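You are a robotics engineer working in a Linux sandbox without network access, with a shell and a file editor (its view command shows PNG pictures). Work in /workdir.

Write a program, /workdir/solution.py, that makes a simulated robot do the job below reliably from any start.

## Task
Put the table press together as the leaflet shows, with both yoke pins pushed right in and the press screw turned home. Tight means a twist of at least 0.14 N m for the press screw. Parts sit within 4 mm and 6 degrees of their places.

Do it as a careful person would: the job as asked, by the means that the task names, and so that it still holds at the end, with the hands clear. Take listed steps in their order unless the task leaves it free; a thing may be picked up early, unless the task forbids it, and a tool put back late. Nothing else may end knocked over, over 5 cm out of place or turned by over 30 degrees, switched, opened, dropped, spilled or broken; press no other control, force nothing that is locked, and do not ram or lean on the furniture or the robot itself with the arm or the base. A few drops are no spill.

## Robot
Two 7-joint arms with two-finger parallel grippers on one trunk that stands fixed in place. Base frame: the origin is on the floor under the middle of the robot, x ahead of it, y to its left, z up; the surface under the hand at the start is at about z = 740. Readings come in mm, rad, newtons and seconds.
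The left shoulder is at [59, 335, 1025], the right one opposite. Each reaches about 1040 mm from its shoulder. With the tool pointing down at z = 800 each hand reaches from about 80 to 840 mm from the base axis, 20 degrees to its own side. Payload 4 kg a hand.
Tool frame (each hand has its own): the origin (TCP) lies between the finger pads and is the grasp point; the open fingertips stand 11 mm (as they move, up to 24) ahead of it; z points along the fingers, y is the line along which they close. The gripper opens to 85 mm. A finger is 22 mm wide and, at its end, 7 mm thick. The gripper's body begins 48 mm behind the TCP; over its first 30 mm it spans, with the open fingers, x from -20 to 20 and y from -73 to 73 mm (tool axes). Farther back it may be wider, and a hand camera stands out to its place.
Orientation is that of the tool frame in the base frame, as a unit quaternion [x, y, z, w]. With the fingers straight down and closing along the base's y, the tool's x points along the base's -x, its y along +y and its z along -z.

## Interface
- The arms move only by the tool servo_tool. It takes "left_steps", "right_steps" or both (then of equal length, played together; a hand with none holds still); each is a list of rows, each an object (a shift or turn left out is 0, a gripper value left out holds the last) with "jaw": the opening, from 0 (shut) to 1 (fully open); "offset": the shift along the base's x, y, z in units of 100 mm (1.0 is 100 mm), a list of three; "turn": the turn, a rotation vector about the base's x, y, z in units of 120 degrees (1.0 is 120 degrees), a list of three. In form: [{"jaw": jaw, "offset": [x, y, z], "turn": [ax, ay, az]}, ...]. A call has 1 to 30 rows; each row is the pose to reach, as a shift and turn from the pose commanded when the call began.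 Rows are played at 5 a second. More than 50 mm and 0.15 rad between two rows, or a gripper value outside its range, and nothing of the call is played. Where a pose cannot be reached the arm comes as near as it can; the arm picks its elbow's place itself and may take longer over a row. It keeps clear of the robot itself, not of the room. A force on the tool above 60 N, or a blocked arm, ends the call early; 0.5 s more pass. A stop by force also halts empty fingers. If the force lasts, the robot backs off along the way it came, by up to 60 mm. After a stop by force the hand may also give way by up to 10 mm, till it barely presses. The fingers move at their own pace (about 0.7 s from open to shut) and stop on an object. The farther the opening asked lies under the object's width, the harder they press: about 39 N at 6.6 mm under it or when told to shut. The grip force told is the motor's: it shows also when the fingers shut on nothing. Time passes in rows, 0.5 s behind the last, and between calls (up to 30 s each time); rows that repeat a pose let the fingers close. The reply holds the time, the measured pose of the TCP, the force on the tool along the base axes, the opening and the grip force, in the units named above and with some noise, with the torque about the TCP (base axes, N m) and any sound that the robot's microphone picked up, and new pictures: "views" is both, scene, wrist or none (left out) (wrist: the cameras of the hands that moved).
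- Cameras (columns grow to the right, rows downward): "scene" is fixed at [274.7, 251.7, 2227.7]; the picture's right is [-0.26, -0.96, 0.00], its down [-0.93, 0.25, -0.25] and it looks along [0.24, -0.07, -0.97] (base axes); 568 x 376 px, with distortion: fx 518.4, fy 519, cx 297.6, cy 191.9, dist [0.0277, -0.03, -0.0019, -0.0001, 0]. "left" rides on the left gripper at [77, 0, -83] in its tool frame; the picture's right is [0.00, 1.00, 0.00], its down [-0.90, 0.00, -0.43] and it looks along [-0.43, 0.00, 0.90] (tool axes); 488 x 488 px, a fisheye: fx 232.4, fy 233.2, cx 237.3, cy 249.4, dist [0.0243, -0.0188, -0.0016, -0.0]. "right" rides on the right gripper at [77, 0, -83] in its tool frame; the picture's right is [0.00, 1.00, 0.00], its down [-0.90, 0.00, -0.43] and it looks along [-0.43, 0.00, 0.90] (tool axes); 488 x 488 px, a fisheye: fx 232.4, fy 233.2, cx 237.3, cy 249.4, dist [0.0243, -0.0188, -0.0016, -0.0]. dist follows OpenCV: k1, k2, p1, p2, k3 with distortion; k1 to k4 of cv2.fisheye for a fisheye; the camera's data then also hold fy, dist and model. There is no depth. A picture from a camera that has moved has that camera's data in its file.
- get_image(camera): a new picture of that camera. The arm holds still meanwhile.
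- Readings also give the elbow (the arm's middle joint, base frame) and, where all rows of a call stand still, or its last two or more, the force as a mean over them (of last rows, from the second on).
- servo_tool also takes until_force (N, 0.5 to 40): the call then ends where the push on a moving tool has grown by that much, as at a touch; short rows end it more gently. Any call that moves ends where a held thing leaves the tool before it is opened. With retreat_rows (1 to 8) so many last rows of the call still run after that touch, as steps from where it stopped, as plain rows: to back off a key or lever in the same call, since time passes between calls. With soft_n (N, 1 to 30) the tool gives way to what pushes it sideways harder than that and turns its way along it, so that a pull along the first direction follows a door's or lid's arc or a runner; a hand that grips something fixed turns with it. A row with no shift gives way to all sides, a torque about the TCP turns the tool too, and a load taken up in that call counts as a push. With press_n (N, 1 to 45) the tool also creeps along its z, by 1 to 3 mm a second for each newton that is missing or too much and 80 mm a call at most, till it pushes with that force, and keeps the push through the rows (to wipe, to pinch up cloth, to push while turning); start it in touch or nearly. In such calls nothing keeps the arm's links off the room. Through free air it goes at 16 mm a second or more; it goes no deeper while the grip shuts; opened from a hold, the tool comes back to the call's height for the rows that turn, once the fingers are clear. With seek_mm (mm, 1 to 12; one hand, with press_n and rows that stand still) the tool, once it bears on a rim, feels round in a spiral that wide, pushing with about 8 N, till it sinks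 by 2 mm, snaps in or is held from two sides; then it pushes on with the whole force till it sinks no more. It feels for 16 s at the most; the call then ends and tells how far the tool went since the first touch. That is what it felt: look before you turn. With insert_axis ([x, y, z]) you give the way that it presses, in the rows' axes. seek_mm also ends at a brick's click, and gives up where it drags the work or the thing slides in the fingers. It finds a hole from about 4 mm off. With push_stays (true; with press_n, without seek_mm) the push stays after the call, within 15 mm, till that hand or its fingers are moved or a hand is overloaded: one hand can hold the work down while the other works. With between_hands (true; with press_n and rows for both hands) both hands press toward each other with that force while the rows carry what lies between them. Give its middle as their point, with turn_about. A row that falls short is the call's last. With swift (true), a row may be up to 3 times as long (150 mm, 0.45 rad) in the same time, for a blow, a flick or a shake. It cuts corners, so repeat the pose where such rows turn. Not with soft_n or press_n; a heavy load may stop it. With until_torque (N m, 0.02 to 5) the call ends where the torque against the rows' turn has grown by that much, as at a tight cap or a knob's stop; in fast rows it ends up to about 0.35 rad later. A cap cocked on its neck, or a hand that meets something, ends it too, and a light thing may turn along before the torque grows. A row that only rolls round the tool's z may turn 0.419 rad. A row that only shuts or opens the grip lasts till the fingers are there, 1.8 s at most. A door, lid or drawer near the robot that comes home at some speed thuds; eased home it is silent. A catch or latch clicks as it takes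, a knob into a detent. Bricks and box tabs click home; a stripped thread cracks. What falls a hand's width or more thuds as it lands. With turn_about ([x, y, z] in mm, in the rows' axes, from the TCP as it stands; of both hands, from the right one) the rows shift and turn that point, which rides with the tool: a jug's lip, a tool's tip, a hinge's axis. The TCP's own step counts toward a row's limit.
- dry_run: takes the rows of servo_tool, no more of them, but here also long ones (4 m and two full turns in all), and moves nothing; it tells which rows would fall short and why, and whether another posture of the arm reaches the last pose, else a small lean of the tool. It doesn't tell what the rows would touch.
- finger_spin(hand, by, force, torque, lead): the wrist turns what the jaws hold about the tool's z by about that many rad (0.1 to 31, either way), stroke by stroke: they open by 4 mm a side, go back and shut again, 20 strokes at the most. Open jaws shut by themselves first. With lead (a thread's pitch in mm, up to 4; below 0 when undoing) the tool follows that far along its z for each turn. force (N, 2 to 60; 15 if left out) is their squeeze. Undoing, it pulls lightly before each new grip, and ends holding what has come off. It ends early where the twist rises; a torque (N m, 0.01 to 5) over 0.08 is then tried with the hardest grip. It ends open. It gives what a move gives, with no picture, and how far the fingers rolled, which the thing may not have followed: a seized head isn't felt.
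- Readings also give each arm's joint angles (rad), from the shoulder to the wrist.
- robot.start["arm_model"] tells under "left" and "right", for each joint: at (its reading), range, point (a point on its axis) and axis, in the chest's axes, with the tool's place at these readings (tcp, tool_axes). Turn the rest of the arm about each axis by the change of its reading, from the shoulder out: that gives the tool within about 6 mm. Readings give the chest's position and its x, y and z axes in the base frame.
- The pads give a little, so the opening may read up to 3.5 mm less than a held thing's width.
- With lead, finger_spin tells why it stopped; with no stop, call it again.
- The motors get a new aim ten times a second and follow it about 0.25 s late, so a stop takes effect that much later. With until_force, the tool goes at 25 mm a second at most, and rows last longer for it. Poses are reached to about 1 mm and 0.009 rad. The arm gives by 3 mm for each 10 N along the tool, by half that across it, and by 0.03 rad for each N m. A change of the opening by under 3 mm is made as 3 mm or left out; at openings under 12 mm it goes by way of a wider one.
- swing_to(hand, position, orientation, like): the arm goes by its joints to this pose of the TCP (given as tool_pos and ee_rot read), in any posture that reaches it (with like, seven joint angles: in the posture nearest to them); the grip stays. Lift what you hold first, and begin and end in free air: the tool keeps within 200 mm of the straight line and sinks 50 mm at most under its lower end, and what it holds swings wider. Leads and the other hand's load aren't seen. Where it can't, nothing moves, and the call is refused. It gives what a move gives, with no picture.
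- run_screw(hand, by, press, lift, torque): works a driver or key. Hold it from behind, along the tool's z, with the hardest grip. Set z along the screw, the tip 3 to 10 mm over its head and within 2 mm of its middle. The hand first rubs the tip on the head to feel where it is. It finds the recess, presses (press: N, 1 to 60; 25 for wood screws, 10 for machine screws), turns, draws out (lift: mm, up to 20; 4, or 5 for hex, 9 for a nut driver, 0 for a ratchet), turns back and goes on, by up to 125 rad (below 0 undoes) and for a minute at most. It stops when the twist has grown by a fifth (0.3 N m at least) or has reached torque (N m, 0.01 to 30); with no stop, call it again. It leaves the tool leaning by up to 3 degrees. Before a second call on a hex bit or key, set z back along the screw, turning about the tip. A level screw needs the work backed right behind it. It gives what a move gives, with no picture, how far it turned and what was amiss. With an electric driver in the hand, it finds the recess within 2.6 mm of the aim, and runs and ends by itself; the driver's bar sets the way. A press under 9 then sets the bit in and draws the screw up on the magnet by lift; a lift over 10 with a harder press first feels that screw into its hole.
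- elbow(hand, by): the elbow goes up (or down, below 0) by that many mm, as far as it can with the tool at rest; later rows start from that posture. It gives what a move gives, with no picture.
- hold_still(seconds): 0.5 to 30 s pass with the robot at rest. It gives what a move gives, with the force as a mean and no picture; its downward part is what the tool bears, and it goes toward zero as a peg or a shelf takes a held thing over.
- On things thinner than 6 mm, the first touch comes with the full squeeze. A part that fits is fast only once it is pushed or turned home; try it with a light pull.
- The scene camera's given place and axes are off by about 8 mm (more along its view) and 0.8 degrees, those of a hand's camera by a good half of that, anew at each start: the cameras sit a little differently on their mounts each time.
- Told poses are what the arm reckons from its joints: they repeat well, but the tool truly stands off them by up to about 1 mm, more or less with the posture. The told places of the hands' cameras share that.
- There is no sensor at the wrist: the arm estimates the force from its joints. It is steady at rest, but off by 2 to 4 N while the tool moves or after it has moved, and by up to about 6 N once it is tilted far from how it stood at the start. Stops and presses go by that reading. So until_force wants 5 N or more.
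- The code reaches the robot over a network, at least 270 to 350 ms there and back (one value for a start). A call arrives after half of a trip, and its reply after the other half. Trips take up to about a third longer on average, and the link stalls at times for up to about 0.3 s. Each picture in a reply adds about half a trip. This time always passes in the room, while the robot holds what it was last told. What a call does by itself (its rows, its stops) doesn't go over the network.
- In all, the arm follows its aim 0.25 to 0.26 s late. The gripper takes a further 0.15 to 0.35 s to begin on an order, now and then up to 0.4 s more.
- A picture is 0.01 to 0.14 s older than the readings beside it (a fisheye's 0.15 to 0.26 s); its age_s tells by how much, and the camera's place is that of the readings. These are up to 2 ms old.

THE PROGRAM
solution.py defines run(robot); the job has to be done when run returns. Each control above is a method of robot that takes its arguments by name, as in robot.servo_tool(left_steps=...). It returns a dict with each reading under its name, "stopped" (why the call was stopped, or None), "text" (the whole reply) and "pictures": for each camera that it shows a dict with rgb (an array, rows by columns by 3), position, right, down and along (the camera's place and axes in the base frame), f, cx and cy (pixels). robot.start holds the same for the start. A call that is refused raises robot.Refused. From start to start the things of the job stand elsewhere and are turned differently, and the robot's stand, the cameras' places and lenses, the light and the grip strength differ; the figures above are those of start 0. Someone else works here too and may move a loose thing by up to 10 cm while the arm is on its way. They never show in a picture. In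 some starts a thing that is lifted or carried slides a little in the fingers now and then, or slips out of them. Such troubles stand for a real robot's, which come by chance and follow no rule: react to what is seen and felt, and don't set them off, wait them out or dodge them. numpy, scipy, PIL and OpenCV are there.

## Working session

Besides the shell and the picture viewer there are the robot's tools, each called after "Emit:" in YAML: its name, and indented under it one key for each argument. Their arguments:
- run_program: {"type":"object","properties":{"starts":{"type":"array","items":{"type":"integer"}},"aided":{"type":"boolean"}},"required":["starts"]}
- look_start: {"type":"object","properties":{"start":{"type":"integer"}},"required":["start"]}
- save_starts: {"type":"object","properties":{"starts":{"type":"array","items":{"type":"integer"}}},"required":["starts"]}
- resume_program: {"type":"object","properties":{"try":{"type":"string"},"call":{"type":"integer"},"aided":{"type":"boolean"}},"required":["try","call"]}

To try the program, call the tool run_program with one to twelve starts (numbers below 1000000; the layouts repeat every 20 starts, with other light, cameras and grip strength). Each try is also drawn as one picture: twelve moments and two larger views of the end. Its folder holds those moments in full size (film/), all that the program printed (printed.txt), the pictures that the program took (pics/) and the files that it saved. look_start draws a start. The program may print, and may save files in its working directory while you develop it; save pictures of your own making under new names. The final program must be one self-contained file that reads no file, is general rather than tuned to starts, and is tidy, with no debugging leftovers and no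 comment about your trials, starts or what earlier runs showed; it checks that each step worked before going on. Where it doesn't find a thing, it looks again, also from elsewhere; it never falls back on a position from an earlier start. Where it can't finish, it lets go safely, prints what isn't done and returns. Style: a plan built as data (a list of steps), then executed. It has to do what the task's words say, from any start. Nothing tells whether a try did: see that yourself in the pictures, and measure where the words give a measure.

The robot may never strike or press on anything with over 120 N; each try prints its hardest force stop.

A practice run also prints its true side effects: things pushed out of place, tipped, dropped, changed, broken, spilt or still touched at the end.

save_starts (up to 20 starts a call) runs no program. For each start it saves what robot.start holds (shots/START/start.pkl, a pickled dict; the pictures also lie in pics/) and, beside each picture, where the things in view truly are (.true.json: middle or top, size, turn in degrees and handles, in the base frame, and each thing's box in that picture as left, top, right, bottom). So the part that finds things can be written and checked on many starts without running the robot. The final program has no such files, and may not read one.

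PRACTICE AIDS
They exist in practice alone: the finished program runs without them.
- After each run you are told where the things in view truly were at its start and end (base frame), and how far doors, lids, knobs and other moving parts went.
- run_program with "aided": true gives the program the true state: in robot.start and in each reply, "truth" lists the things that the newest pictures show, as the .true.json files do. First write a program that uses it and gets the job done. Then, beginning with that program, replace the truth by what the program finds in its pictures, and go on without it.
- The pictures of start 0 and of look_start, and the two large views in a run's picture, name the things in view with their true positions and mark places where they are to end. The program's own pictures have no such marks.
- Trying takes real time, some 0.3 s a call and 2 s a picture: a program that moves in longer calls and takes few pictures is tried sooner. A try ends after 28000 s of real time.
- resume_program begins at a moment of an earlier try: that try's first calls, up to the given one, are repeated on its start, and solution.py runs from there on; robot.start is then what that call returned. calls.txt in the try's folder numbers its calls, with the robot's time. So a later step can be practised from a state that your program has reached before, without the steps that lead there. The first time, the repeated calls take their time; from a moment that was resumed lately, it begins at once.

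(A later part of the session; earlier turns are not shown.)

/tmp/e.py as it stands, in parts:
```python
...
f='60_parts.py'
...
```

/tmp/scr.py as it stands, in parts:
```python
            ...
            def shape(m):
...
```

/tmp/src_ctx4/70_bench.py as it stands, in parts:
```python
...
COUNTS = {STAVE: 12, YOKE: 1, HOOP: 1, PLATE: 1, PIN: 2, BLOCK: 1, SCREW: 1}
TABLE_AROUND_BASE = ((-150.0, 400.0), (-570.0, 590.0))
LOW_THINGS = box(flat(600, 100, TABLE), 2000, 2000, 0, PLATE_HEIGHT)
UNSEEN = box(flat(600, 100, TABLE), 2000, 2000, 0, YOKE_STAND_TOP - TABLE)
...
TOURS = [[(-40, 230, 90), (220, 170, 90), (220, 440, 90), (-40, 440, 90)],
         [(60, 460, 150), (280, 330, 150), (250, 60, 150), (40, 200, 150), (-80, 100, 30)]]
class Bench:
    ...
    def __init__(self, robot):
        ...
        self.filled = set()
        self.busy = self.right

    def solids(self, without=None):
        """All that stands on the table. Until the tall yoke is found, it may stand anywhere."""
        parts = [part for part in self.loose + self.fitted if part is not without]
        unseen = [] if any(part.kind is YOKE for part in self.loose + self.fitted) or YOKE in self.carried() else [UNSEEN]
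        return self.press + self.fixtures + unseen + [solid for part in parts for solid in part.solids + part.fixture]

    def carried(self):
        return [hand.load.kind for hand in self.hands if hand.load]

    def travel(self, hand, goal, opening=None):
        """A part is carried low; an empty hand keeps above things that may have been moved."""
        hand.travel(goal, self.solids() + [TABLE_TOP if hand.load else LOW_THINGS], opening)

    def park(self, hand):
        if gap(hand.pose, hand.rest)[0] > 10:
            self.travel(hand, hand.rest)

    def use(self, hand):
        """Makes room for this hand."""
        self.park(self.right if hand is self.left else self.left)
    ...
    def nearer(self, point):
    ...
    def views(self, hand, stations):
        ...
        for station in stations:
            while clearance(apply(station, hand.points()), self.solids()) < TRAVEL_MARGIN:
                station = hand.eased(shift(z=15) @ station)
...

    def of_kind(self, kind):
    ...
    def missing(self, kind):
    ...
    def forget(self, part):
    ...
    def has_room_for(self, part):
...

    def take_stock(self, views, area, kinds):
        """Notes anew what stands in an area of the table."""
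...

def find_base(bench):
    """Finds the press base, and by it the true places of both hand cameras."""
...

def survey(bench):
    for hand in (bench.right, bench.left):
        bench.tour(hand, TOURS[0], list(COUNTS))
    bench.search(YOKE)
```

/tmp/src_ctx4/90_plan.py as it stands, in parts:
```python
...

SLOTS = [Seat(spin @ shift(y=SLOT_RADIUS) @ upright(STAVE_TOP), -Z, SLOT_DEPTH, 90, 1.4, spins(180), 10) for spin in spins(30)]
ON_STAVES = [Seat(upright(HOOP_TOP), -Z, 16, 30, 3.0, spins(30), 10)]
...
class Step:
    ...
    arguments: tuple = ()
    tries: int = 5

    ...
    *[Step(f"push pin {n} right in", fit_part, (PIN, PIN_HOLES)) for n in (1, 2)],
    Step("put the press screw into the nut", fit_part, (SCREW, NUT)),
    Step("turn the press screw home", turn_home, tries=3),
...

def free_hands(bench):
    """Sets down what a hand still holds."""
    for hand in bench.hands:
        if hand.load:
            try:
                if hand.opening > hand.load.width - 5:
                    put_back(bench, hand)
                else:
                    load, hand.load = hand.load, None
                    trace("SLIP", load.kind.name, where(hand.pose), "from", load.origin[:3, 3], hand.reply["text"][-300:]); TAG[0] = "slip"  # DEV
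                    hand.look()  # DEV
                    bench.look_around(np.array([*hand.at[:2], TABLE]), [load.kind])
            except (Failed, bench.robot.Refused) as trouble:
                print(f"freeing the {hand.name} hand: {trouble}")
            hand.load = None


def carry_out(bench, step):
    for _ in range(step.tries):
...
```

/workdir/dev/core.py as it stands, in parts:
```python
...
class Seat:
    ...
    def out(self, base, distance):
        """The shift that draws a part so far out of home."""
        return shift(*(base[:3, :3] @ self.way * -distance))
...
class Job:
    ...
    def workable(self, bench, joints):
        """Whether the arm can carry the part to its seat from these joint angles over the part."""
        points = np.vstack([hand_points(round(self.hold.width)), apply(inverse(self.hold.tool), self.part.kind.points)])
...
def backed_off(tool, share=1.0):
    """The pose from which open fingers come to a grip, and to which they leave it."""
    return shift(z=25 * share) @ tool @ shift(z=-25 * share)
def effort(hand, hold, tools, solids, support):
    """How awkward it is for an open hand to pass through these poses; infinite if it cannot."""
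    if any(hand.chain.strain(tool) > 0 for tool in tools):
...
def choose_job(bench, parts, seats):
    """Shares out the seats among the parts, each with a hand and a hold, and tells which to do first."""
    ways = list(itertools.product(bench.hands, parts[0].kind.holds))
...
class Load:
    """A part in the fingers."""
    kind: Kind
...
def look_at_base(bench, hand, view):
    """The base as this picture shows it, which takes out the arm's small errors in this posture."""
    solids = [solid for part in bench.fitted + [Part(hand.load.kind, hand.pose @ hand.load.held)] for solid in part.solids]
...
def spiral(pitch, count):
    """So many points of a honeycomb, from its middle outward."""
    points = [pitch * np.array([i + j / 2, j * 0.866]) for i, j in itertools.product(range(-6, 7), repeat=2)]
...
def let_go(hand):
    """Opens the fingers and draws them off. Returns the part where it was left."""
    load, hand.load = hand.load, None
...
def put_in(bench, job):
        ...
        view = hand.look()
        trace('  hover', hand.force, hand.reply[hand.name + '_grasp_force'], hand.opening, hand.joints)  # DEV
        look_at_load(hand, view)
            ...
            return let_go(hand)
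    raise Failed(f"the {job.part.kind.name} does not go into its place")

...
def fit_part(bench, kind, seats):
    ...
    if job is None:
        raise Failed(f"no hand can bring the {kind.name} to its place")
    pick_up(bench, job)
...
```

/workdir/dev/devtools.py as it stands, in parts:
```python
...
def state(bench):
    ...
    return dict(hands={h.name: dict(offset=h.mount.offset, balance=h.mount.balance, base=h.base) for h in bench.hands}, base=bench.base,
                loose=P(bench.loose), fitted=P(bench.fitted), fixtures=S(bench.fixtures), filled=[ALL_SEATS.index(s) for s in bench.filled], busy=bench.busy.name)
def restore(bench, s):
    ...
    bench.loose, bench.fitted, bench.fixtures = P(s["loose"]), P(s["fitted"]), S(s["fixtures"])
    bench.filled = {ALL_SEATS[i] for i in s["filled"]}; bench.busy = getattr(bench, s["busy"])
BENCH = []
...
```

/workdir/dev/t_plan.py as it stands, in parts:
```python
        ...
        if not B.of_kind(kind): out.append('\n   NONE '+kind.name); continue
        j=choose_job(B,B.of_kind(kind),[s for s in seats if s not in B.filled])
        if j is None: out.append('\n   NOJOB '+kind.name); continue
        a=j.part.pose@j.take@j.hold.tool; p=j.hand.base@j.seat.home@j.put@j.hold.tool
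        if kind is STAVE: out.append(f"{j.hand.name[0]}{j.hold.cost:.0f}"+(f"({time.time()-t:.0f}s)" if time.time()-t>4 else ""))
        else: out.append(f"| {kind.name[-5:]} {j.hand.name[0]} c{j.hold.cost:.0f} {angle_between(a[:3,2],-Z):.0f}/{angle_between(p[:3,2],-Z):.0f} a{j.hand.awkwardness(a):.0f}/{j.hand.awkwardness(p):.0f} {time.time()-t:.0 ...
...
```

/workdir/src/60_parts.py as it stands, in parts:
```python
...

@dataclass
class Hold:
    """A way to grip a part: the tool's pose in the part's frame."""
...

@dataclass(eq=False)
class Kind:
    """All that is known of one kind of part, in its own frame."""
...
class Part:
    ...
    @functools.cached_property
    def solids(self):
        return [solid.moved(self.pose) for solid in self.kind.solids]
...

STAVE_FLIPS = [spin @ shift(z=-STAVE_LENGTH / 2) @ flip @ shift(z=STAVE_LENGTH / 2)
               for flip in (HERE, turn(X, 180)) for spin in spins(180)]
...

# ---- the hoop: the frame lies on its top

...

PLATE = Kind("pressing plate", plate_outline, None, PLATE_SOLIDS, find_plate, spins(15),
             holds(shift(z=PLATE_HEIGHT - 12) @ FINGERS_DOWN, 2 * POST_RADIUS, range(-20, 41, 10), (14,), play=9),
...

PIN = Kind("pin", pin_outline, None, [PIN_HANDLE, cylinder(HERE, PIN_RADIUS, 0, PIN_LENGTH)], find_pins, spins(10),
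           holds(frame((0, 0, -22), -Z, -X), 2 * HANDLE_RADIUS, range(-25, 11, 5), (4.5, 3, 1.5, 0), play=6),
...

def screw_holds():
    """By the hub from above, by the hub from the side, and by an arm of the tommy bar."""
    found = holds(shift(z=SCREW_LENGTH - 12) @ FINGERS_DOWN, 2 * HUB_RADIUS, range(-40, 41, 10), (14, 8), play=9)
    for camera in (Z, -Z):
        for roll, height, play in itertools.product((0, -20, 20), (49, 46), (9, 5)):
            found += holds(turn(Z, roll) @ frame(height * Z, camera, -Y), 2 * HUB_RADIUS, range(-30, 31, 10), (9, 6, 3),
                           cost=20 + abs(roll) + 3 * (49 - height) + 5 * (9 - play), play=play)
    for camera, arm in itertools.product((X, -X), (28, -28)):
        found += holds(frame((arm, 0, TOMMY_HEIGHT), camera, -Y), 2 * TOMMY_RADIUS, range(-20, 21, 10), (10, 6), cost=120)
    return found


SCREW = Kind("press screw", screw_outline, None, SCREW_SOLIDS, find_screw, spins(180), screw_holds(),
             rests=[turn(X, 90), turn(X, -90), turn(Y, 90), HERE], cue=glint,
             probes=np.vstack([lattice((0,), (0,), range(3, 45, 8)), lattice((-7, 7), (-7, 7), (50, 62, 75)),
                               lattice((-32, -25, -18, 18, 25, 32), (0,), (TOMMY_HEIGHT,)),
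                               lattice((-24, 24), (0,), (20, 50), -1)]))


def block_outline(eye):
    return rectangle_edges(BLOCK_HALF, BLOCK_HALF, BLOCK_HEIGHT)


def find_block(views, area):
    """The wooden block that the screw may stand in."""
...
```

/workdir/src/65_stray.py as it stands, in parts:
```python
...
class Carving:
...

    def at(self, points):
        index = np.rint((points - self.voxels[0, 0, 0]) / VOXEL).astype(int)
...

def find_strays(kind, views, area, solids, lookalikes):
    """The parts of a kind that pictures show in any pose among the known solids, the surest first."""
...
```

View /workdir/v/a.png

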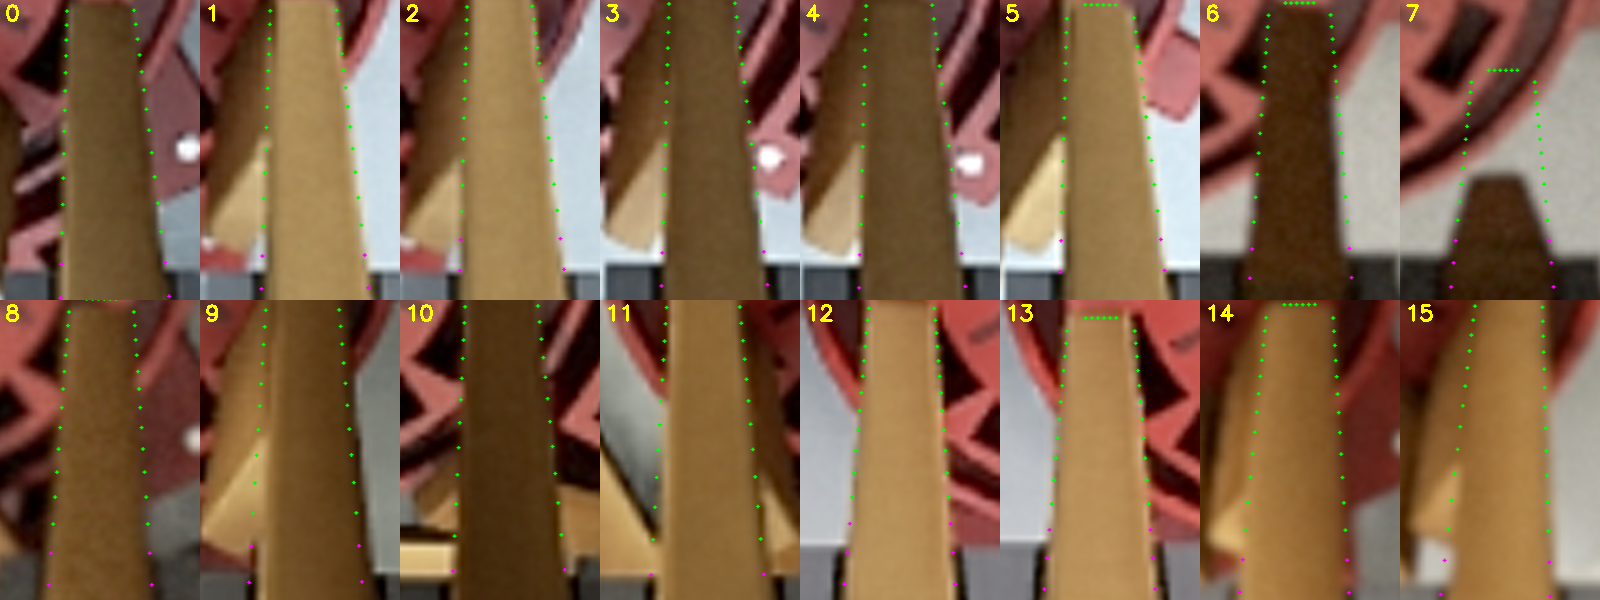

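```bash
cd /workdir && cp -r src bak/src_ctx5 && cat > src/75_jobs.py <<'E'


# ---------------------------------------------------------------- choosing a grip

SPARE_TABLE = ((-90.0, 230.0), (-480.0, 480.0))     # about the base


@dataclass(eq=False)
class Seat:
    """Where a part is to go, in the frame of the press base."""
    home: np.ndarray
    turns: list                 # the turns of the part that suit as well
    way: np.ndarray             # the direction in which it goes in
    depth: float = 0.0          # from the mouth to home
    hover: float = 35.0         # how far before the mouth it is brought
    pitch: float = 1.5          # between the places that are tried at the mouth
    push: float = 10.0          # N
    buttons: tuple = ()         # where a fingertip meets the part once it is right in

    def out(self, base, distance):
        """The shift that draws a part so far out of home."""
        return shift(*(base[:3, :3] @ self.way * -distance))


@dataclass
class Job:
    part: Part
    seat: Seat
    hand: Hand
    hold: Hold
    take: np.ndarray            # the part's turn for picking it up, among its like ones
    put: np.ndarray             # and for putting it in

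    @property
    def grip(self):
        return self.part.pose @ self.take @ self.hold.tool

    @property
    def home(self):
        return self.hand.base @ self.seat.home @ self.put

    @property
    def hover(self):
        return self.seat.out(self.hand.base, self.seat.depth + self.seat.hover) @ self.home

    def workable(self, bench, joints):
        """Whether the arm can carry the part to its seat from these joint angles over the part."""
        points = np.vstack([hand_points(round(self.hold.width)), apply(inverse(self.hold.tool), self.part.kind.points)])
        return self.hand.route(shift(z=50) @ self.grip, joints, self.hover @ self.hold.tool,
                               bench.solids(self.part) + [TABLE_TOP], points, TRAVEL_STEP) is not None


def backed_off(tool, share=1.0):
    """The pose from which open fingers come to a grip, and to which they leave it."""
    return tool @ shift(z=-50 * share)


def effort(hand, hold, tools, solids, support):
    """How awkward it is for an open hand to pass through these poses; infinite if it cannot."""
    if any(hand.chain.strain(tool) > 0 for tool in tools):
        return np.inf
    if clearance(apply(tools[0], hand_points(round(hold.width))), support, 2.0) < 0.5:
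        return np.inf
    points, room = hand_points(round(hold.opening)), 10.0
    if clearance(apply(tools[0], points), support, 2.0) < 0.7:
        return np.inf
    for tool in tools:
        room = clearance(apply(tool, points), solids, room)
        if room < 2.5:
            return np.inf
    lean = angle_between(tools[0][:3, 2], -Z)
    return hand.awkwardness(tools[0]) + 0.3 * lean + 0.004 * lean ** 2 + 60 / (room - 1.5)


class Planner:
    """Works out which hand can take a part where, and by what hold, while the table stays as it is."""

    def __init__(self, bench):
        self.bench = bench
        self.take, self.put = functools.cache(self.best_take), functools.cache(self.best_put)

    def best_take(self, part, hand, hold):
        options, solids = [(np.inf, 0)], self.bench.solids(without=part) + part.solids
        for k, like in enumerate(part.kind.alike):
            tool = part.pose @ like @ hold.tool
            if angle_between(tool[:3, 2], -Z) < 56:
                tools = [tool, backed_off(tool, 0.4), backed_off(tool)]
                options.append((effort(hand, hold, tools, solids, part.fixture + [TABLE_TOP]), k))
        return min(options)

    def best_put(self, seat, hand, hold):
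        options, solids = [(np.inf, 0)], self.bench.solids()
        for k, like in enumerate(seat.turns):
            tool = hand.base @ seat.home @ like @ hold.tool
            if angle_between(tool[:3, 2], -Z) < (95 if seat.depth else 72):
                tools = [tool, backed_off(tool), *(seat.out(hand.base, d) @ tool for d in (seat.depth, seat.depth + seat.hover))]
                options.append((effort(hand, hold, tools, solids, [TABLE_TOP]), k))
        return min(options)

    def choose(self, parts, seats, usable_holds):
        """Shares out the seats among the parts, each with a hand and a hold, and tells which to do first."""
        ways = [way for way in itertools.product(self.bench.hands, usable_holds)
                if any(self.take(part, *way)[0] < np.inf for part in parts)]
        if not ways or not seats:
            return None
        takes = np.array([[self.take(part, *way) for way in ways] for part in parts])
        puts = np.array([[self.put(seat, *way) for way in ways] for seat in seats])
        takes[..., 0] += [[hold.cost + 0.02 * length((part.middle - hand.chain.shoulder)[:2]) for hand, hold in ways]
                          for part in parts]

        def urgency(choice):
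            hand, hold = ways[choice[2]]
            return hold.cost >= 100, hand is self.bench.busy, parts[choice[0]].middle[0]

        while True:
            costs = takes[:, None, :, 0] + puts[None, :, :, 0]
            pairs = zip(*linear_sum_assignment(costs.min(-1).clip(None, 1e5)))
            choices = [(i, j, costs[i, j].argmin()) for i, j in pairs if costs[i, j].min() < np.inf]
            if not choices:
                return None
            i, j, k = max(choices, key=urgency)
            job = Job(parts[i], seats[j], *ways[k], parts[i].kind.alike[int(takes[i, k, 1])], seats[j].turns[int(puts[j, k, 1])])
            joints = job.hand.posture(job.grip)
            if joints is None:
                takes[i, k, 0] = np.inf
            elif job.hand.posture(job.home @ job.hold.tool) is None or not job.workable(self.bench, joints):
                puts[j, k, 0] = np.inf
            else:
                job.cost = costs[i, j, k]  # DEV
                return job

    def resting_places(self, part):
        """For each free spot of the table, the roomiest first, the ways in which a part may lie there."""
        kind, base = part.kind, self.bench.base
        lying = kind.rests[0] @ shift(*-kind.middle)
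        points = apply(lying, kind.points)
        grid = level_grid(*(np.array(SPARE_TABLE) + base[:2, 3:]), TABLE + 5, 10.0)
        room = np.min([solid.distance(grid.reshape(-1, 3)) for solid in self.bench.solids(part)], 0).reshape(grid.shape[:2])
        room -= np.linalg.norm(points[:, :2], axis=1).max()
        merit = np.where(room > 20, room.clip(None, 70) - 0.1 * np.linalg.norm(grid - base[:3, 3], axis=-1), -np.inf)
        for score, spot, _ in peaks([(0, merit)], grid, 8, 110):
            if score > -np.inf:
                middle = inverse(base) @ shift(*spot[:2], TABLE - points[:, 2].min())
                yield [Seat(middle @ spin @ lying, kind.alike, -Z) for spin in spins(30)]

    def detour(self, part, seats):
        """A job that sets a part down where a hand can take it for one of these seats."""
        kind = part.kind
        for places in self.resting_places(part):
            while job := self.choose([part], places, kind.holds + kind.rough_holds):
                if self.choose([Part(kind, job.home)], seats, kind.holds):
                    return job
                places.remove(job.seat)
        return None

    def next_job(self, kind, seats):
        """Parts that lie about come before those that still stand in their fixtures."""
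        for in_fixture in (False, True):
            parts = [part for part in self.bench.of_kind(kind) if bool(part.fixture) == in_fixture]
            job = self.choose(parts, seats, kind.holds)
            for part in parts:
                job = job or self.detour(part, seats)
            if job:
                trace("JOB" if job.seat in seats else "DETOUR", kind.name, job.hand.name, "cost", round(job.cost), round(job.hold.cost), "w", job.hold.width, "take", where(job.grip), "put", where(job.home @ job.hold.tool))  # DEV
                return job
        raise Failed(f"no hand can bring the {kind.name} to its place")
E
cat > src/80_fit.py <<'E'


# ---------------------------------------------------------------- picking up and putting in

FEELING_STEP = 2.2              # mm a row
PROUD = 2.5                     # how far a part may stand out of its place under the fingertips


@dataclass
class Load:
    """A part in the fingers."""
    kind: Kind
    held: np.ndarray            # its pose in the tool frame
    width: float
    hold: Hold
    origin: Part                # as it was picked up


def give_up_on(bench, part, reason):
    """Forgets where a part was thought to be and looks for it afresh."""
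    bench.forget(part)
    bench.look_around(part.middle, [part.kind])
    raise Failed(reason)


def pick_up(bench, job):
    hand, hold, part, kind = bench.use(job.hand), job.hold, job.part, job.part.kind
    TAG[0] = "pre " + kind.name  # DEV
    bench.travel(hand, backed_off(job.grip), hold.opening)
    if not job.workable(bench, hand.joints):
        hand.unwind(hand.pose, hand.points())
        bench.travel(hand, backed_off(job.grip))
    fit = refit([hand.look()], kind, part.pose, (3, 3, 0, 0, 0, 2), bench.solids(part) + part.fixture, pose(part.middle),
                reaches=(7, 4, 2.5, 1.5))
    note("pre", fit, part.pose)  # DEV
    if fit.share < 0.35:
        give_up_on(bench, part, f"the {kind.name} is not where it was")
    origin = Part(kind, fit.pose @ job.take, part.fixture)
    tool = origin.pose @ hold.tool
    hand.move(backed_off(tool, 0.6), tool, step=12, until_force=10)
    trace("  at", (inverse(tool) @ hand.pose)[:3, 3], hand.force)  # DEV
    if gap(hand.pose, tool)[0] < 4:
        hand.set_opening(0)
    if abs(hand.opening - hold.width) > 3.5:
        width = hand.opening
        hand.set_opening(hold.opening)
        hand.move(backed_off(tool))
        give_up_on(bench, part, f"the fingers missed the {kind.name}: they stood {width} mm apart")
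    bench.forget(part)
    drift = inverse(hand.pose) @ tool
    hand.load = Load(kind, shift(drift[0, 3], 0, drift[2, 3]) @ inverse(hold.tool), hand.opening, hold, origin)
    lift_out(bench, hand, origin)


def lift_out(bench, hand, part):
    """Draws a part out from under the pan of the base, if it lies there, and up out of what holds it."""
    points = part.points - bench.base[:3, 3]
    under_pan = PAN_RADIUS + 6 - np.linalg.norm(points[points[:, 2] < PAN_UNDERSIDE, :2], axis=1).min(initial=np.inf)
    aside = max(0.0, under_pan) * unit(points.mean(0) * (1, 1, 0))
    steps = [4 * Z, aside + 5 * Z, aside + max(bench.sunk(part) + 8, 25) * Z]
    if hand.move(*(shift(*step) @ hand.pose for step in steps), step=6, until_force=25):
        let_go(hand)
        bench.leads.append(part.middle)
        raise Failed(f"the {part.kind.name} is stuck")


def look_at_load(hand, view, way, thorough):
    """Notes how a part sits in the fingers. A thorough look allows for its having slid or swivelled far."""
    load = hand.load
    pads, way = shift(z=fingertip(load.width) - 12), way @ view.tool[:3, :3]
    # The foot of a stave is hard to make out, so only a thorough look heeds it.
    unheeded = [box(load.held, 15, 8, -102, -72)] if load.kind is STAVE and not thorough else []
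    fits = []
    for slide, swivel in itertools.product((0, 4, 8), sorted(range(-20, 21, 5), key=abs)) if thorough else [(0, 0)]:
        axes = shift(*slide * (Z - way * way[2])) @ pads @ turn(Y, swivel)
        fit = refit([view], load.kind, axes @ inverse(pads) @ load.held, (2, 0.3, 1.5, 0.3, 2, 0.4), unheeded, axes,
                    carried=True, reaches=(7, 4, 2.5, 1.5))
        fits.append((fit.weight * (0.7 if fits else 1), fit))
    fit = max(fits, key=lambda pair: pair[0])[1]
    note("held", fit, load.held)  # DEV
    if fit.share > 0.45:
        load.held = fit.pose


def look_at_base(bench, hand, view):
    """The base as this picture shows it, which takes out the arm's small errors in this posture."""
    solids = [solid for part in bench.fitted + [Part(hand.load.kind, hand.pose @ hand.load.held)] for solid in part.solids]
    screens = [solid.grown(2).moved(inverse(hand.base)) for solid in solids]
    fit = fit_outline([view], lambda eye: unhidden(eye, FLOOR_OUTLINE, screens), hand.base, (2, 2, 2, 0.5, 0.5, 0.5), bright_red)
    note("base", fit, hand.base)  # DEV
    return fit.pose if fit.share > 0.4 and fit.count > 40 else hand.base


def spiral(pitch, count):
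    """So many points of a honeycomb, from its middle outward."""
    points = [pitch * np.array([i + j / 2, j * 0.866]) for i, j in itertools.product(range(-6, 7), repeat=2)]
    return sorted(points, key=lambda p: (round(length(p), 1), heading(p)))[:count]


def feel_in(hand, seat, home, count):
    """Tries at the mouth, here and there, till the part goes in. Returns whether it did.

    A part that has slid in the fingers meets the rim early or late; depths count from where it was felt.
    """
    across, load = frame((0, 0, 0), X + Y, hand.base[:3, :3] @ seat.way)[:3, :3], hand.load

    def tool_at(offset, depth):
        return shift(*(across @ (*offset, depth - seat.depth))) @ home @ inverse(load.held)

    def depth_now():
        return seat.depth + (hand.at - tool_at((0, 0), seat.depth)[:3, 3]) @ across[:, 2]

    def on_to(depth):
        return shift(*(across[:, 2] * (depth - depth_now()))) @ hand.pose

    rim = 0.0
    hand.move(tool_at((0, 0), -seat.hover), step=25)
    for offset in spiral(seat.pitch, count):
        hand.move(tool_at(offset, min(rim - 4, -20)), step=25)
        hand.move(tool_at(offset, rim + 8), step=FEELING_STEP, until_force=6)
        first = depth_now()  # DEV
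        if depth_now() < rim + 5:
            rim = depth_now() - 1.5
            trace(f"  peck {offset} {first:.1f}")  # DEV
        else:
            hand.move(on_to(rim + seat.depth + 4), step=3, until_force=seat.push, soft_n=3)
            trace(f"  peck {offset} {first:.1f} then {depth_now():.1f}/{seat.depth:.1f}", hand.force, (inverse(home) @ hand.pose @ hand.load.held)[:3, 3])  # DEV
            if depth_now() > rim + seat.depth / 2 + 2:
                return True
        hand.move(on_to(min(rim - 4, -20)), step=8)
    hand.move(on_to(min(rim, 0) - seat.hover), step=10)
    load.held = shift(*(-rim * across[:, 2] @ hand.pose[:3, :3])) @ load.held
    return False


def let_go(hand):
    """Opens the fingers and draws them off. Returns the part where it was left."""
    load, hand.load = hand.load, None
    part = Part(load.kind, hand.pose @ load.held)
    hand.set_opening(load.hold.opening - 2)
    hand.move(backed_off(hand.pose), step=15)
    return part


def put_in(bench, job):
    hand, seat = job.hand, job.seat
    for attempt, count in enumerate((7, 19, 19)):
        home = job.home
        TAG[0] = "held " + job.part.kind.name  # DEV
        bench.travel(hand, job.hover @ inverse(hand.load.held))
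        view = hand.look()
        trace('  hover', hand.force, hand.reply[hand.name + '_grasp_force'], hand.opening, hand.joints)  # DEV
        look_at_load(hand, view, hand.base[:3, :3] @ seat.way, thorough=attempt > 0)
        if job.part.kind is STAVE:
            home[:2, 3] = apply(look_at_base(bench, hand, view), seat.home[:3, 3] * (1, 1, 0))[:2]
        if feel_in(hand, seat, home, count):
            let_go(hand)
            return
    raise Failed(f"the {job.part.kind.name} does not go into its place")


def put_down(bench, hand, goal):
    """Sets a load down, on the table or in what held it before, and notes how it lies."""
    seat = Seat(inverse(hand.base) @ goal.pose, [HERE], -Z, bench.sunk(goal), push=8.0)
    bench.travel(hand, seat.out(hand.base, seat.depth + seat.hover) @ goal.pose @ inverse(hand.load.held))
    if seat.depth < 15 or not feel_in(hand, seat, goal.pose, 19):
        hand.move(shift(z=-5) @ goal.pose @ inverse(hand.load.held), step=FEELING_STEP, until_force=6)
    trace("  down", (inverse(goal.pose) @ hand.pose @ hand.load.held)[:3, 3], hand.force)  # DEV
    part = let_go(hand)
    if not bench.examine(part):
        bench.leads.append(part.middle)


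def press(hand, button, way):
    """Pushes with the shut fingertips where a part should be. Returns how far it stands out; below -4 if it is not there."""
    axes = hand.eased(pose(button - fingertip(0) * hand.pose[:3, 2], hand.pose[:3, :3]))[:3, :3]
    corners = lattice((-11, 11), (-7, 7), (fingertip(0),))[:, :3] @ axes.T
    touch = pose(button - corners[corners @ way > (corners @ way).max() - 1.5].mean(0), axes)
    ready = shift(*(-25 * way)) @ touch
    hand.move(backed_off(ready, 0.5), opening=0, rest=1)
    if not hand.move(ready, step=5, until_force=12):
        hand.move(shift(*(5 * way)) @ touch, step=3, rest=2, until_force=40)
    proud = (touch[:3, 3] - hand.at) @ way
    trace(f"  press {proud:.1f}", hand.force)  # DEV
    hand.move(ready, backed_off(ready, 0.5), step=15)
    return proud


def press_home(bench, job):
    """Pushes a part right in, and feels that it is there and no longer stands out."""
    hand, seat = job.hand, job.seat
    for button in seat.buttons:
        proud = press(hand, apply(hand.base, button), hand.base[:3, :3] @ seat.way)
        if abs(proud) > PROUD:
            bench.leads.append(apply(job.home, job.part.kind.middle))
            raise Failed(f"the {job.part.kind.name} is felt {proud:.1f} mm off its place")


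def fit_part(bench, kind, seats):
    """Brings one part of this kind into one of these seats, by way of the table if no single grip will do."""
    seats = [seat for seat in seats if seat not in bench.filled]
    for _ in range(3):
        bench.search(kind)
        job = Planner(bench).next_job(kind, seats)
        pick_up(bench, job)
        if job.seat in seats:
            put_in(bench, job)
            press_home(bench, job)
            bench.fitted.append(Part(kind, job.home))
            bench.filled.add(job.seat)
            return
        put_down(bench, job.hand, Part(kind, job.home))
    raise Failed(f"the {kind.name} does not come to lie so that it can be put in")
E
cat > src/85_screw.py <<'E'


# ---------------------------------------------------------------- turning the screw

NUT_TOP = TABLE + 207.0
SCREW_TOP = NUT_TOP + SCREW_LENGTH - SHAFT_LENGTH       # once it is home
THREAD_LENGTH = 9.0
TIGHT = 0.3                     # N m, twice what is asked for


def look_for_screw(bench):
    """Looks closely at the screw, which is hard to tell from afar."""
    bench.search(SCREW)
    TAG[0] = "around screw"  # DEV
    bench.look_around(bench.of_kind(SCREW)[0].middle, [BLOCK, SCREW])
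    bench.search(SCREW)


def twist(hand):
    hand.call("hold_still", seconds=1.0)
    return hand.moment[2]


def spin(hand, centre, angle, step=ROW_TURN - 0.5, **options):
    """Turns the upright hand about a point, clockwise as seen from above."""
    yaw = yaw_and_lean(hand.pose)[0]
    angles = np.linspace(0, angle, int(np.ceil(abs(angle) / step)) + 1)
    return hand.play([tool_pose(centre, yaw - a) for a in angles], **options)


def grip_hub(hand, centre):
    """Shuts the fingers on the hub, with the tommy bar between them."""
    for _ in range(3):
        hand.set_opening(0)
        if abs(hand.opening - 2 * HUB_RADIUS) < 3:
            return
        trace("  grip", hand.opening)  # DEV
        hand.set_opening(FULL_OPENING)
        spin(hand, centre, -70 if hand.side * hand.joints[6] > -0.7 else 70)
    raise Failed("the fingers find no hold on the screw")


def tighten(hand, centre):
    """Turns on slowly till the twist is high, and lets go. Returns the twist that the screw bore."""
    if not spin(hand, centre, 50, 2, until_torque=TIGHT + 0.2):
        trace("    tighten free")  # DEV
        return 0.0
    spin(hand, centre, 2, 1)
    borne = twist(hand)
    hand.set_opening(FULL_OPENING)
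    free = twist(hand)
    trace(f"    tighten {where(hand.pose)} {borne:.2f} open {free:.2f}")  # DEV
    return borne - free


def turn_till_tight(hand, centre):
    """Turns the screw by its hub, a quarter turn at a time. Returns whether it came tight."""
    for _ in range(45):
        if hand.side * hand.joints[6] > 0.4:
            hand.set_opening(FULL_OPENING)
            spin(hand, centre, -180)
        if hand.opening > 3 * HUB_RADIUS:
            grip_hub(hand, centre)
        stopped = spin(hand, (*centre[:2], hand.at[2]), 90, press_n=6, until_torque=TIGHT)
        trace(f"  stroke {hand.opening} {where(hand.pose)} now {hand.moment[2]:.2f}", hand.force, hand.joints[6], str(stopped)[:20])  # DEV
        if stopped and tighten(hand, (*centre[:2], hand.at[2])) > TIGHT:
            return True
    return False


def turn_home(bench):
    """Turns the screw till it is tight, and feels that its hub is down on the nut."""
    screw = bench.fitted[-1]
    hand = bench.use(bench.nearer(screw.middle))
    top = np.array([*hand.base[:2, 3], SCREW_TOP])
    wound_back = heading(hand.outward(top)) + hand.side * 165 + 45
    TAG[0] = "turn"  # DEV
    bench.travel(hand, tool_pose(top + 60 * Z, wound_back + wrap(heading(screw.pose[:3, 0]) - wound_back, 180)), FULL_OPENING)
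    try:
        hand.move(shift(z=-56) @ hand.pose, step=12, until_force=10)
        tight = turn_till_tight(hand, top + 4 * Z)
    finally:
        hand.set_opening(FULL_OPENING)
        hand.move(raised(hand.pose, SCREW_TOP + 65), step=15)
    if not tight:
        raise Failed("the screw does not come tight")
    proud = press(hand, top, -Z)
    if abs(proud) > PROUD:
        raise Failed(f"the screw is felt {proud:.1f} mm off its place")
E
python3 - <<'E'
import sys; sys.path.insert(0,'dev')
from ed import *
between('90_plan.py','SLOTS = [','@dataclass\nclass Step','''SLOTS = [Seat(spin @ shift(y=SLOT_RADIUS) @ upright(STAVE_TOP), spins(180), -Z, SLOT_DEPTH, hover=90, pitch=1.4,
              buttons=[apply(spin @ upright(STAVE_TOP), SLOT_RADIUS * Y)]) for spin in spins(30)]
ON_STAVES = [Seat(upright(HOOP_TOP), spins(30), -Z, 16, hover=30, pitch=3.0,
                  buttons=[apply(upright(HOOP_TOP), side * HOOP_MIDDLE * Y) for side in (1, -1)])]
ON_FLOOR = [Seat(HERE, spins(15), -Z, HOOP_TOP - FLOOR_TOP, hover=25, pitch=2.5, buttons=[PLATE_HEIGHT * Z])]
SOCKETS = [Seat(upright(NUT_TOP), spins(180), -Z, SOCKET_TOP + YOKE_HEIGHT - NUT_TOP, hover=25, pitch=1.8, push=12,
                buttons=[apply(upright(NUT_TOP), 30 * Y)])]
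PIN_HOLES = [Seat(upright(PIN_HOLE) @ frame((-SOCKET_HALF[0], side * SOCKET_Y, 0), Z, X), spins(10), X, PIN_LENGTH,
                  hover=20, pitch=1.3, push=15,
                  buttons=[apply(upright(PIN_HOLE - 4), (-SOCKET_HALF[0] - HANDLE_LENGTH, side * SOCKET_Y, 0))])
             for side in (1, -1)]
NUT = [Seat(upright(NUT_TOP - 22), spins(15), -Z, 22, hover=25, pitch=1.3, push=8,
            buttons=[apply(upright(SCREW_TOP + THREAD_LENGTH), (0, 0, 0))])]


''')
sub('90_plan.py','tries: int = 5','tries: int = 7')
sub('90_plan.py','''    Step("put the press screw into''','''    Step("look closely at the press screw", look_for_screw, tries=3),
    Step("put the press screw into''')
between('90_plan.py','def free_hands','def carry_out','''def free_hands(bench):
    """Sets down what a hand still holds, or notes where it was lost."""
    for hand in bench.hands:
        try:
            if hand.load and hand.opening > hand.load.width - 5:
                put_down(bench, hand, hand.load.origin)
        except (Failed, bench.robot.Refused) as trouble:
            print(f"freeing the {hand.name} hand: {trouble}")
        if hand.load:
            load, hand.load = hand.load, None
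            trace("SLIP", load.kind.name, where(hand.pose), "from", load.origin.middle)  # DEV
            bench.leads += [apply(hand.pose @ load.held, load.kind.middle), bench.base[:3, 3]]
            hand.set_opening(load.hold.opening)


''')
# bench
between('70_bench.py','    def solids(self','    def park(','''    def solids(self, without=None):
        """All that is known to stand on the table."""
        parts = [part for part in self.loose + self.fitted if part is not without]
        return self.press + self.fixtures + [solid for part in parts for solid in part.solids + part.fixture]

    def hurdles(self):
        """What the hands keep clear of. Until the tall yoke is found, it may stand anywhere."""
        return self.solids() + ([] if self.yoke_seen else [UNSEEN])

    def sunk(self, part):
        """How deep a part sits in what holds it."""
        tops = [solid.bounds[1, 2] for solid in self.solids(part) + part.fixture if solid.distance(part.points).min() < 0]
        return max(0.0, max(tops, default=TABLE) - part.points[:, 2].min())

    def travel(self, hand, goal, opening=None):
        """A part is carried low; an empty hand keeps above things that may have been moved."""
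        hand.travel(goal, self.hurdles() + [TABLE_TOP if hand.load else LOW_THINGS], opening)

''')
sub('70_bench.py','''        self.busy = self.right
''','''        self.leads = []         # places near which a missing part may lie
        self.busy, self.yoke_seen = self.right, False
''')
sub('70_bench.py','clearance(apply(station, hand.points()), self.solids())','clearance(apply(station, hand.points()), self.hurdles())')
between('70_bench.py','    def take_stock(','def find_base','''    def on_table(self, area):
        table = np.array(TABLE_AROUND_BASE) + self.base[:2, 3:]
        return np.clip(area, table[:, :1], table[:, 1:])

    def take_stock(self, views, area, kinds):
        """Notes anew which parts stand in an area of the table as they were laid out."""
        area = self.on_table(area)
        self.loose = [part for part in self.loose if part.kind not in kinds or
                      not ((area[:, 0] < part.middle[:2]) & (part.middle[:2] < area[:, 1])).all()]
        for kind in kinds:
            if views and self.missing(kind) > 0:
                for part in kind.find(views, area):
                    if self.missing(kind) > 0 and self.has_room_for(part):
                        self.loose.append(part)
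                        trace("  found", kind.name, part.pose[:3, 3].round(), part.pose[:3, 2])  # DEV

    def stray_fits(self, kind, views, area, guesses=()):
        lookalikes = [solid for part in self.loose + self.fitted if part.kind.cue is kind.cue for solid in part.solids]
        return find_strays(kind, views, self.on_table(area), self.solids(), lookalikes, guesses) if views else []

    def examine(self, suspect):
        """Notes a part that lies anyhow, if pictures from close by bear it out."""
        size = np.linalg.norm(suspect.points - suspect.middle, axis=1).max()
        TAG[0] = "examine " + suspect.kind.name  # DEV
        views = self.views_of(suspect.middle, 170 + size)
        for fit in self.stray_fits(suspect.kind, views, around(suspect.middle, size + 50), [suspect.pose])[:1]:
            if fit.crisp > 0.38 and fit.count > 40:
                self.loose.append(Part(suspect.kind, fit.pose))
                trace("  stray found", suspect.kind.name, self.loose[-1].middle.round(), fit.pose[:3, 2])  # DEV
                return True
        return False

    def seek_strays(self, kind, views, area):
        """Examines what may be a missing part in these pictures."""
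        examined = []
        for fit in self.stray_fits(kind, views, area) if self.missing(kind) > 0 else []:
            suspect = Part(kind, fit.pose)
            if self.missing(kind) > 0 and fit.crisp > 0.2 and len(examined) < 3 and \\
                    all(length(suspect.middle - other.middle) > 45 for other in examined):
                examined.append(suspect)
                self.examine(suspect)

    def views_of(self, point, distance):
        """Pictures of one place from four sides."""
        hand = self.nearer(point)
        ahead = heading(hand.outward(point))
        return self.views(hand, [hand.viewpoint(point, ahead + hand.side * yaw, distance, off_axis=18)
                                 for yaw in (45, 125, 205, 285)])

    def tour(self, hand, stations):
        """Pictures of this hand's side of the table, and the area that they cover."""
        x, y = self.base[:2, 3]
        views = self.views(hand, [hand.viewpoint(np.array([x + dx, y + hand.side * dy, TABLE]), hand.side * yaw, 400,
                                                 off_axis=20) for dx, dy, yaw in stations])
        return views, (WORK_AREA[0], sorted((y - hand.side * 70, y + hand.side * 900)))

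    def look_around(self, point, kinds):
        """Takes stock near one place. The last of these kinds is the one that is wanted."""
        views, area = self.views_of(point, 270), around(point, 170)
        self.take_stock(views, area, kinds)
        self.seek_strays(kinds[-1], views, area)

    def search(self, kind):
        """Follows up the leads to a missing part. If none of its kind is known then, looks over the whole table."""
        while self.leads and self.missing(kind) > 0:
            point = np.array([*self.on_table(around(self.leads[0], 0))[:, 0], TABLE])
            TAG[0] = "lead " + kind.name  # DEV
            self.seek_strays(kind, self.views_of(point, 300), around(point, 200))
            self.leads.pop(0)
        self.leads = []
        for stations, hand in itertools.product(TOURS, self.hands):
            if not self.of_kind(kind):
                TAG[0] = "tour " + kind.name  # DEV
                views, area = self.tour(hand, stations)
                self.take_stock(views, area, [kind])
                self.seek_strays(kind, views, area)
        if not self.of_kind(kind):
            raise Failed(f"no {kind.name} is to be seen")


def around(point, reach):
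    return point[:2, None] + [-reach, reach]


''')
between('70_bench.py','def survey',None,'''def survey(bench):
    for hand in (bench.right, bench.left):
        bench.take_stock(*bench.tour(hand, TOURS[0]), list(COUNTS))
        bench.yoke_seen = bool(bench.of_kind(YOKE))
    bench.search(YOKE)
    bench.yoke_seen = True
''')
between('65_stray.py','def find_strays',None,'''def find_strays(kind, views, area, solids, lookalikes, guesses):
    """Fits of a part in any pose among the known solids, the surest first."""
    carving = Carving(views, area, kind.cue, solids, [solid.grown(3) for solid in lookalikes])

    def fitted(guess):
        return refit(views, kind, guess, (3, 3, 3, 4, 6, 6), solids, guess @ shift(*kind.middle), reaches=(5, 3.5, 2.5, 1.5))

    fits = [fitted(fitted(guess).pose) for guess in [*guesses, *likely_poses(kind, carving)]]
    fits = sorted((fit for fit in fits if carving.covers(apply(fit.pose, kind.middle))), key=lambda fit: -fit.weight)
    trace("     stray", kind.name, *[f"{f.crisp:.2f}/{f.count} {apply(f.pose, kind.middle).round()}" for f in fits[:3]])  # DEV
    return fits
''')
sub('65_stray.py','''    def at(self, points):''','''    def covers(self, point):
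        return ((self.voxels[0, 0, 0] < point) & (point < self.voxels[-1, -1, -1])).all()

    def at(self, points):''')
# holds
sub('60_parts.py','@dataclass\nclass Hold','@dataclass(eq=False)\nclass Hold')
between('60_parts.py','STAVE_FLIPS =','# ---- the hoop','''def stave_side_holds():
    """By the faces or by the narrow sides, at a slant, for a stave that has fallen over."""
    tilts = [sign * tilt for tilt in (35, 45, 55, 65) for sign in (1, -1)]
    return [hold for (spin, width), depth, play in
            itertools.product(((HERE, STAVE_THICK), (turn(Z, 90), STAVE_WIDTH)), (18, 34, 50), (8, 4.5))
            for hold in holds(shift(z=-depth) @ spin @ FINGERS_DOWN, width, tilts, (12, 7, 2, 0, -2, -4, -6),
                              0.3 * depth + 5 * (8 - play), play)]


STAVE_FLIPS = [spin @ shift(z=-STAVE_LENGTH / 2) @ flip @ shift(z=STAVE_LENGTH / 2)
               for flip in (HERE, turn(X, 180)) for spin in spins(180)]
STAVE = Kind("stave", stave_outline, oakness, [box(HERE, STAVE_WIDTH / 2, STAVE_THICK / 2, -STAVE_LENGTH, 0)],
             find_staves, STAVE_FLIPS,
             holds(shift(z=-12) @ FINGERS_DOWN, STAVE_THICK, range(-20, 31, 10), (14,)) +
             holds(shift(z=-12) @ turn(Z, 90) @ FINGERS_DOWN, STAVE_WIDTH, range(-20, 31, 10), (14,), 200),
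             stave_side_holds(), [HERE, turn(X, 90), turn(Y, 90)], oakness, lattice((-9, 9), (-3, 3), range(-95, 0, 15)))


''')
between('60_parts.py','PLATE = Kind','             probes=','''PLATE_POST = shift(z=PLATE_HEIGHT - 12) @ FINGERS_DOWN
PLATE = Kind("pressing plate", plate_outline, None, PLATE_SOLIDS, find_plate, spins(15),
             holds(PLATE_POST, 2 * POST_RADIUS, range(-20, 41, 10), (14,), play=9),
             holds(PLATE_POST @ shift(z=12), 2 * POST_RADIUS, range(40, 71, 6), (14, 10, 6, 3), play=9),
             rests=[HERE, turn(X, 118)], cue=oakness,
''')
between('60_parts.py','PIN = Kind','           probes=','''PIN_GRIP = frame((0, 0, -22), -Z, -X)
PIN = Kind("pin", pin_outline, None, [PIN_HANDLE, cylinder(HERE, PIN_RADIUS, 0, PIN_LENGTH)], find_pins, spins(10),
           holds(PIN_GRIP, 2 * HANDLE_RADIUS, range(-25, 11, 5), (6, 4.5, 3, 1.5, 0), play=6),
           [hold for along in (-12, 0, 14) for hold in
            holds(shift(z=along) @ PIN_GRIP, 2 * HANDLE_RADIUS, range(-48, 49, 12), (6, 3, 0, -2), abs(along), 4.5)] +
           holds(shift(z=40) @ PIN_GRIP, 2 * PIN_RADIUS, range(-24, 25, 12), (6, 3), 60, 5),
           rests=[turn(Y, -90), turn(Y, 90), HERE], cue=blackness,
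''')
between('60_parts.py','def screw_holds','             probes=','''def screw_holds():
    """By the hub, from above or from the side."""
    found = holds(shift(z=SCREW_LENGTH - 12) @ FINGERS_DOWN, 2 * HUB_RADIUS, range(-40, 41, 10), (14, 8), play=9)
    for camera, roll, height, play in itertools.product((Z, -Z), (0, -20, 20), (49, 46), (9, 5)):
        found += holds(turn(Z, roll) @ frame(height * Z, camera, -Y), 2 * HUB_RADIUS, range(-30, 31, 10), (9, 6, 3),
                       cost=20 + abs(roll) + 3 * (49 - height) + 5 * (9 - play), play=play)
    return found


def rough_screw_holds():
    """By the shaft from any side, by an arm of the tommy bar, or by the hub at a slant."""
    found = []
    for camera in (1, -1):
        for roll in range(0, 180, 20):
            found += holds(turn(Z, roll) @ frame(30 * Z, camera * Z, -Y), 2 * SHAFT_RADIUS, (-15, 0, 15), (10, 6, 3), 60, 6)
        for arm, pitch in itertools.product((28, -28), range(-90, 91, 45)):
            found += holds(shift(arm, 0, TOMMY_HEIGHT) @ turn(X, pitch) @ frame((0, 0, 0), camera * X, -Z), 2 * TOMMY_RADIUS,
                           (-20, 0, 20), (10, 6), 80)
    return found


SCREW = Kind("press screw", screw_outline, None, SCREW_SOLIDS, find_screw, spins(180), screw_holds(), rough_screw_holds(),
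             rests=[turn(X, 90), turn(X, -90), turn(Y, 90), HERE], cue=glint,
''')
sub('60_parts.py','by an arm of the tommy bar, or by the hub at a slant.','or by an arm of the tommy bar.')
sub('/workdir/dev/devtools.py','bench.busy = getattr(bench, s["busy"])','bench.busy = getattr(bench, s["busy"]); bench.yoke_seen = True; bench.leads = list(s.get("leads", []))')
sub('/workdir/dev/devtools.py','busy=bench.busy.name)','busy=bench.busy.name, leads=bench.leads[:])')
sub('/workdir/dev/t_plan.py','''        j=choose_job(B,B.of_kind(kind),[s for s in seats if s not in B.filled])
        if j is None: out.append('\\n   NOJOB '+kind.name); continue
''','''        S=[s for s in seats if s not in B.filled]
        try:
            j=Planner(B).next_job(kind,S)
            if j.seat not in S:
                out.append(f'\\n  DETOUR {kind.name} {j.hand.name} c{j.cost:.0f} {where(j.grip)} -> {where(j.home@j.hold.tool)}'); B.forget(j.part); B.loose.append(Part(kind,j.home)); j=Planner(B).next_job(kind,S)
        except Failed: out.append('\\n   NOJOB '+kind.name); continue
''')
E
dev/build.sh && rm -f /tmp/bench*.pkl && export OMP_NUM_THREADS=1 && (timeout 570 python3 dev/t_plan.py 0 1 2 3 4 5 6 7 8 9 > /tmp/p1.txt 2>&1 & timeout 570 python3 dev/t_plan.py 10 11 12 13 14 15 16 17 18 19 > /tmp/p2.txt 2>&1; wait); cat /tmp/p1.txt /tmp/p2.txt
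```

```text
0 t10 missing {} l203 l0 l0 l0 l0 l0 l0 l0 l0 r0 r0 r0 | hoop l c0 0/0 a0/0 1s | plate l c3 10/10 a0/0 1s | yoke r c4 15/15 a0/0 1s | pin l c12 0/20 a0/1 3s | pin l c15 10/22 a0/24 1s | screw r c6 20/20 a0/0 0s
1 t12 missing {} r0 r0 r0 r0 l0 l0 l0 l0 l0 l0 l0 l0 | hoop l c0 0/0 a0/0 1s | plate l c0 0/0 a0/0 1s | yoke r c2 5/5 a0/0 0s | pin l c12 0/30 a0/31 2s | pin l c12 0/20 a0/0 2s | screw r c3 10/10 a0/0 1s
2 t14 missing {} r0 r0 r0 r0 r0 r0 l0 l0 l0 l0 l0 l0 | hoop l c0 0/0 a0/0 1s | plate l c0 0/0 a0/0 1s | yoke r c0 0/0 a0/0 0s | pin l c3 0/30 a0/0 3s | pin l c3 0/20 a0/13 1s | screw r c0 0/0 a0/0 0s
3 t9 missing {} r3 l0 l0 l0 l0 l0 l0 l0 l0 l0 l0 l0 | hoop l c0 0/0 a0/0 1s | plate l c6 20/20 a0/0 1s | yoke r c6 20/20 a0/0 0s | pin l c12 0/20 a0/31 2s | pin l c12 0/30 a0/5 2s | screw r c41 21/70 a0/0 1s
4 t12 missing {} r0 r0 l0 l0 l0 l0 l0 l0 l0 l0 l0 l0 | hoop l c0 0/0 a0/0 1s | plate l c0 0/0 a0/0 1s | yoke r c4 15/15 a0/0 0s | pin l c12 0/20 a0/37 2s | pin l c12 0/30 a0/4 2s | screw r c61 20/90 a0/0 1s
5 t11 missing {} r0 r0 r0 r0 r0 r0 l0 l0 l0 l0 l0 l0 | hoop l c0 0/0 a0/0 1s | plate l c0 0/0 a0/0 1s | yoke r c0 0/0 a0/0 0s | pin r c12 0/20 a8/0 2s | pin l c12 0/30 a0/16 1s | screw r c0 0/0 a0/0 0s
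6 t12 missing {} l0 l0 l0 l0 l0 l0 l0 l0 l0 l0 l0 l0 | hoop l c0 0/0 a0/0 1s | plate l c0 0/0 a0/0 1s | yoke r c4 15/15 a0/0 0s | pin r c12 0/20 a0/0 2s | pin l c12 0/30 a3/38 2s | screw l c61 17/90 a0/0 1s
7 t9 missing {} r3 r3 l0 l0 l0 l0 l0 l0 l0 l0 l0 l0 | hoop l c0 0/0 a0/0 1s | plate l c3 10/10 a0/0 1s | yoke r c6 20/20 a0/0 0s | pin r c12 0/20 a0/0 2s | pin l c12 0/30 a14/31 1s | screw l c41 20/70 a0/0 1s
8 t12 missing {'yoke': 1} r0 r0 r0 r0 r0 r0 l0 l0 l0 l0 l0 l0 | hoop l c0 0/0 a0/0 1s | plate l c0 0/0 a0/0 1s 
   NONE yoke | pin l c12 0/20 a0/13 2s | pin l c14 5/21 a0/0 2s | screw r c38 14/80 a0/0 1s
9 t12 missing {} r0 r0 r0 r0 r0 r0 l0 l0 l0 l0 l0 l0 | hoop l c0 0/0 a0/0 1s | plate l c0 0/0 a0/0 1s | yoke r c0 1/0 a0/0 0s | pin r c15 14/22 a0/0 2s | pin l c12 0/20 a0/0 2s | screw r c32 11/80 a0/0 2s
10 t12 missing {} r0 r0 r0 r0 r0 r0 l0 l0 l0 l0 l0 l0 | hoop l c0 0/0 a0/0 1s | plate l c0 0/0 a0/0 1s | yoke r c0 0/0 a0/0 0s | pin l c12 0/20 a0/0 2s | pin l c12 0/20 a0/21 1s | screw r c29 0/90 a0/0 1s
11 t12 missing {} r0 r0 r0 r0 r0 r0 l0 l0 l0 l0 l0 l0 | hoop l c0 0/0 a0/0 1s | plate l c0 0/0 a0/0 1s | yoke r c2 5/5 a0/0 0s | pin r c12 0/20 a0/0 2s | pin l c12 0/20 a0/30 1s | screw r c47 22/70 a0/0 1s
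12 t9 missing {} r0 r0 r0 r0 r0 l0 l0 l0 l0 l0 l0 l0 | hoop l c0 0/0 a0/0 1s | plate l c0 0/0 a0/0 1s | yoke r c2 5/5 a0/0 1s | pin l c14 11/21 a0/0 2s | pin l c16 15/33 a0/16 1s 
  DETOUR press screw right c145 [ 847. -161.  773.] yaw 145 lean [21.  5.] -> [776.   1. 772.] yaw 117 lean [25. -3.] | screw r c61 20/90 a0/0 3s
Traceback (most recent call last):
  File "/workdir/dev/t_plan.py", line 17, in <module>
    QUIET[0]=True; t=time.time(); B=bench_of(L); out=[f"{L} t{time.time()-t:.0f} missing { {k.name:B.missing(k) for k in COUNTS if B.missing(k)} }"]
                                    ~~~~~~~~^^^
  File "/workdir/dev/t_plan.py", line 9, in bench_of
    vs,H=load(SURVEYS[L])
              ~~~~~~~^^^
KeyError: 13
```

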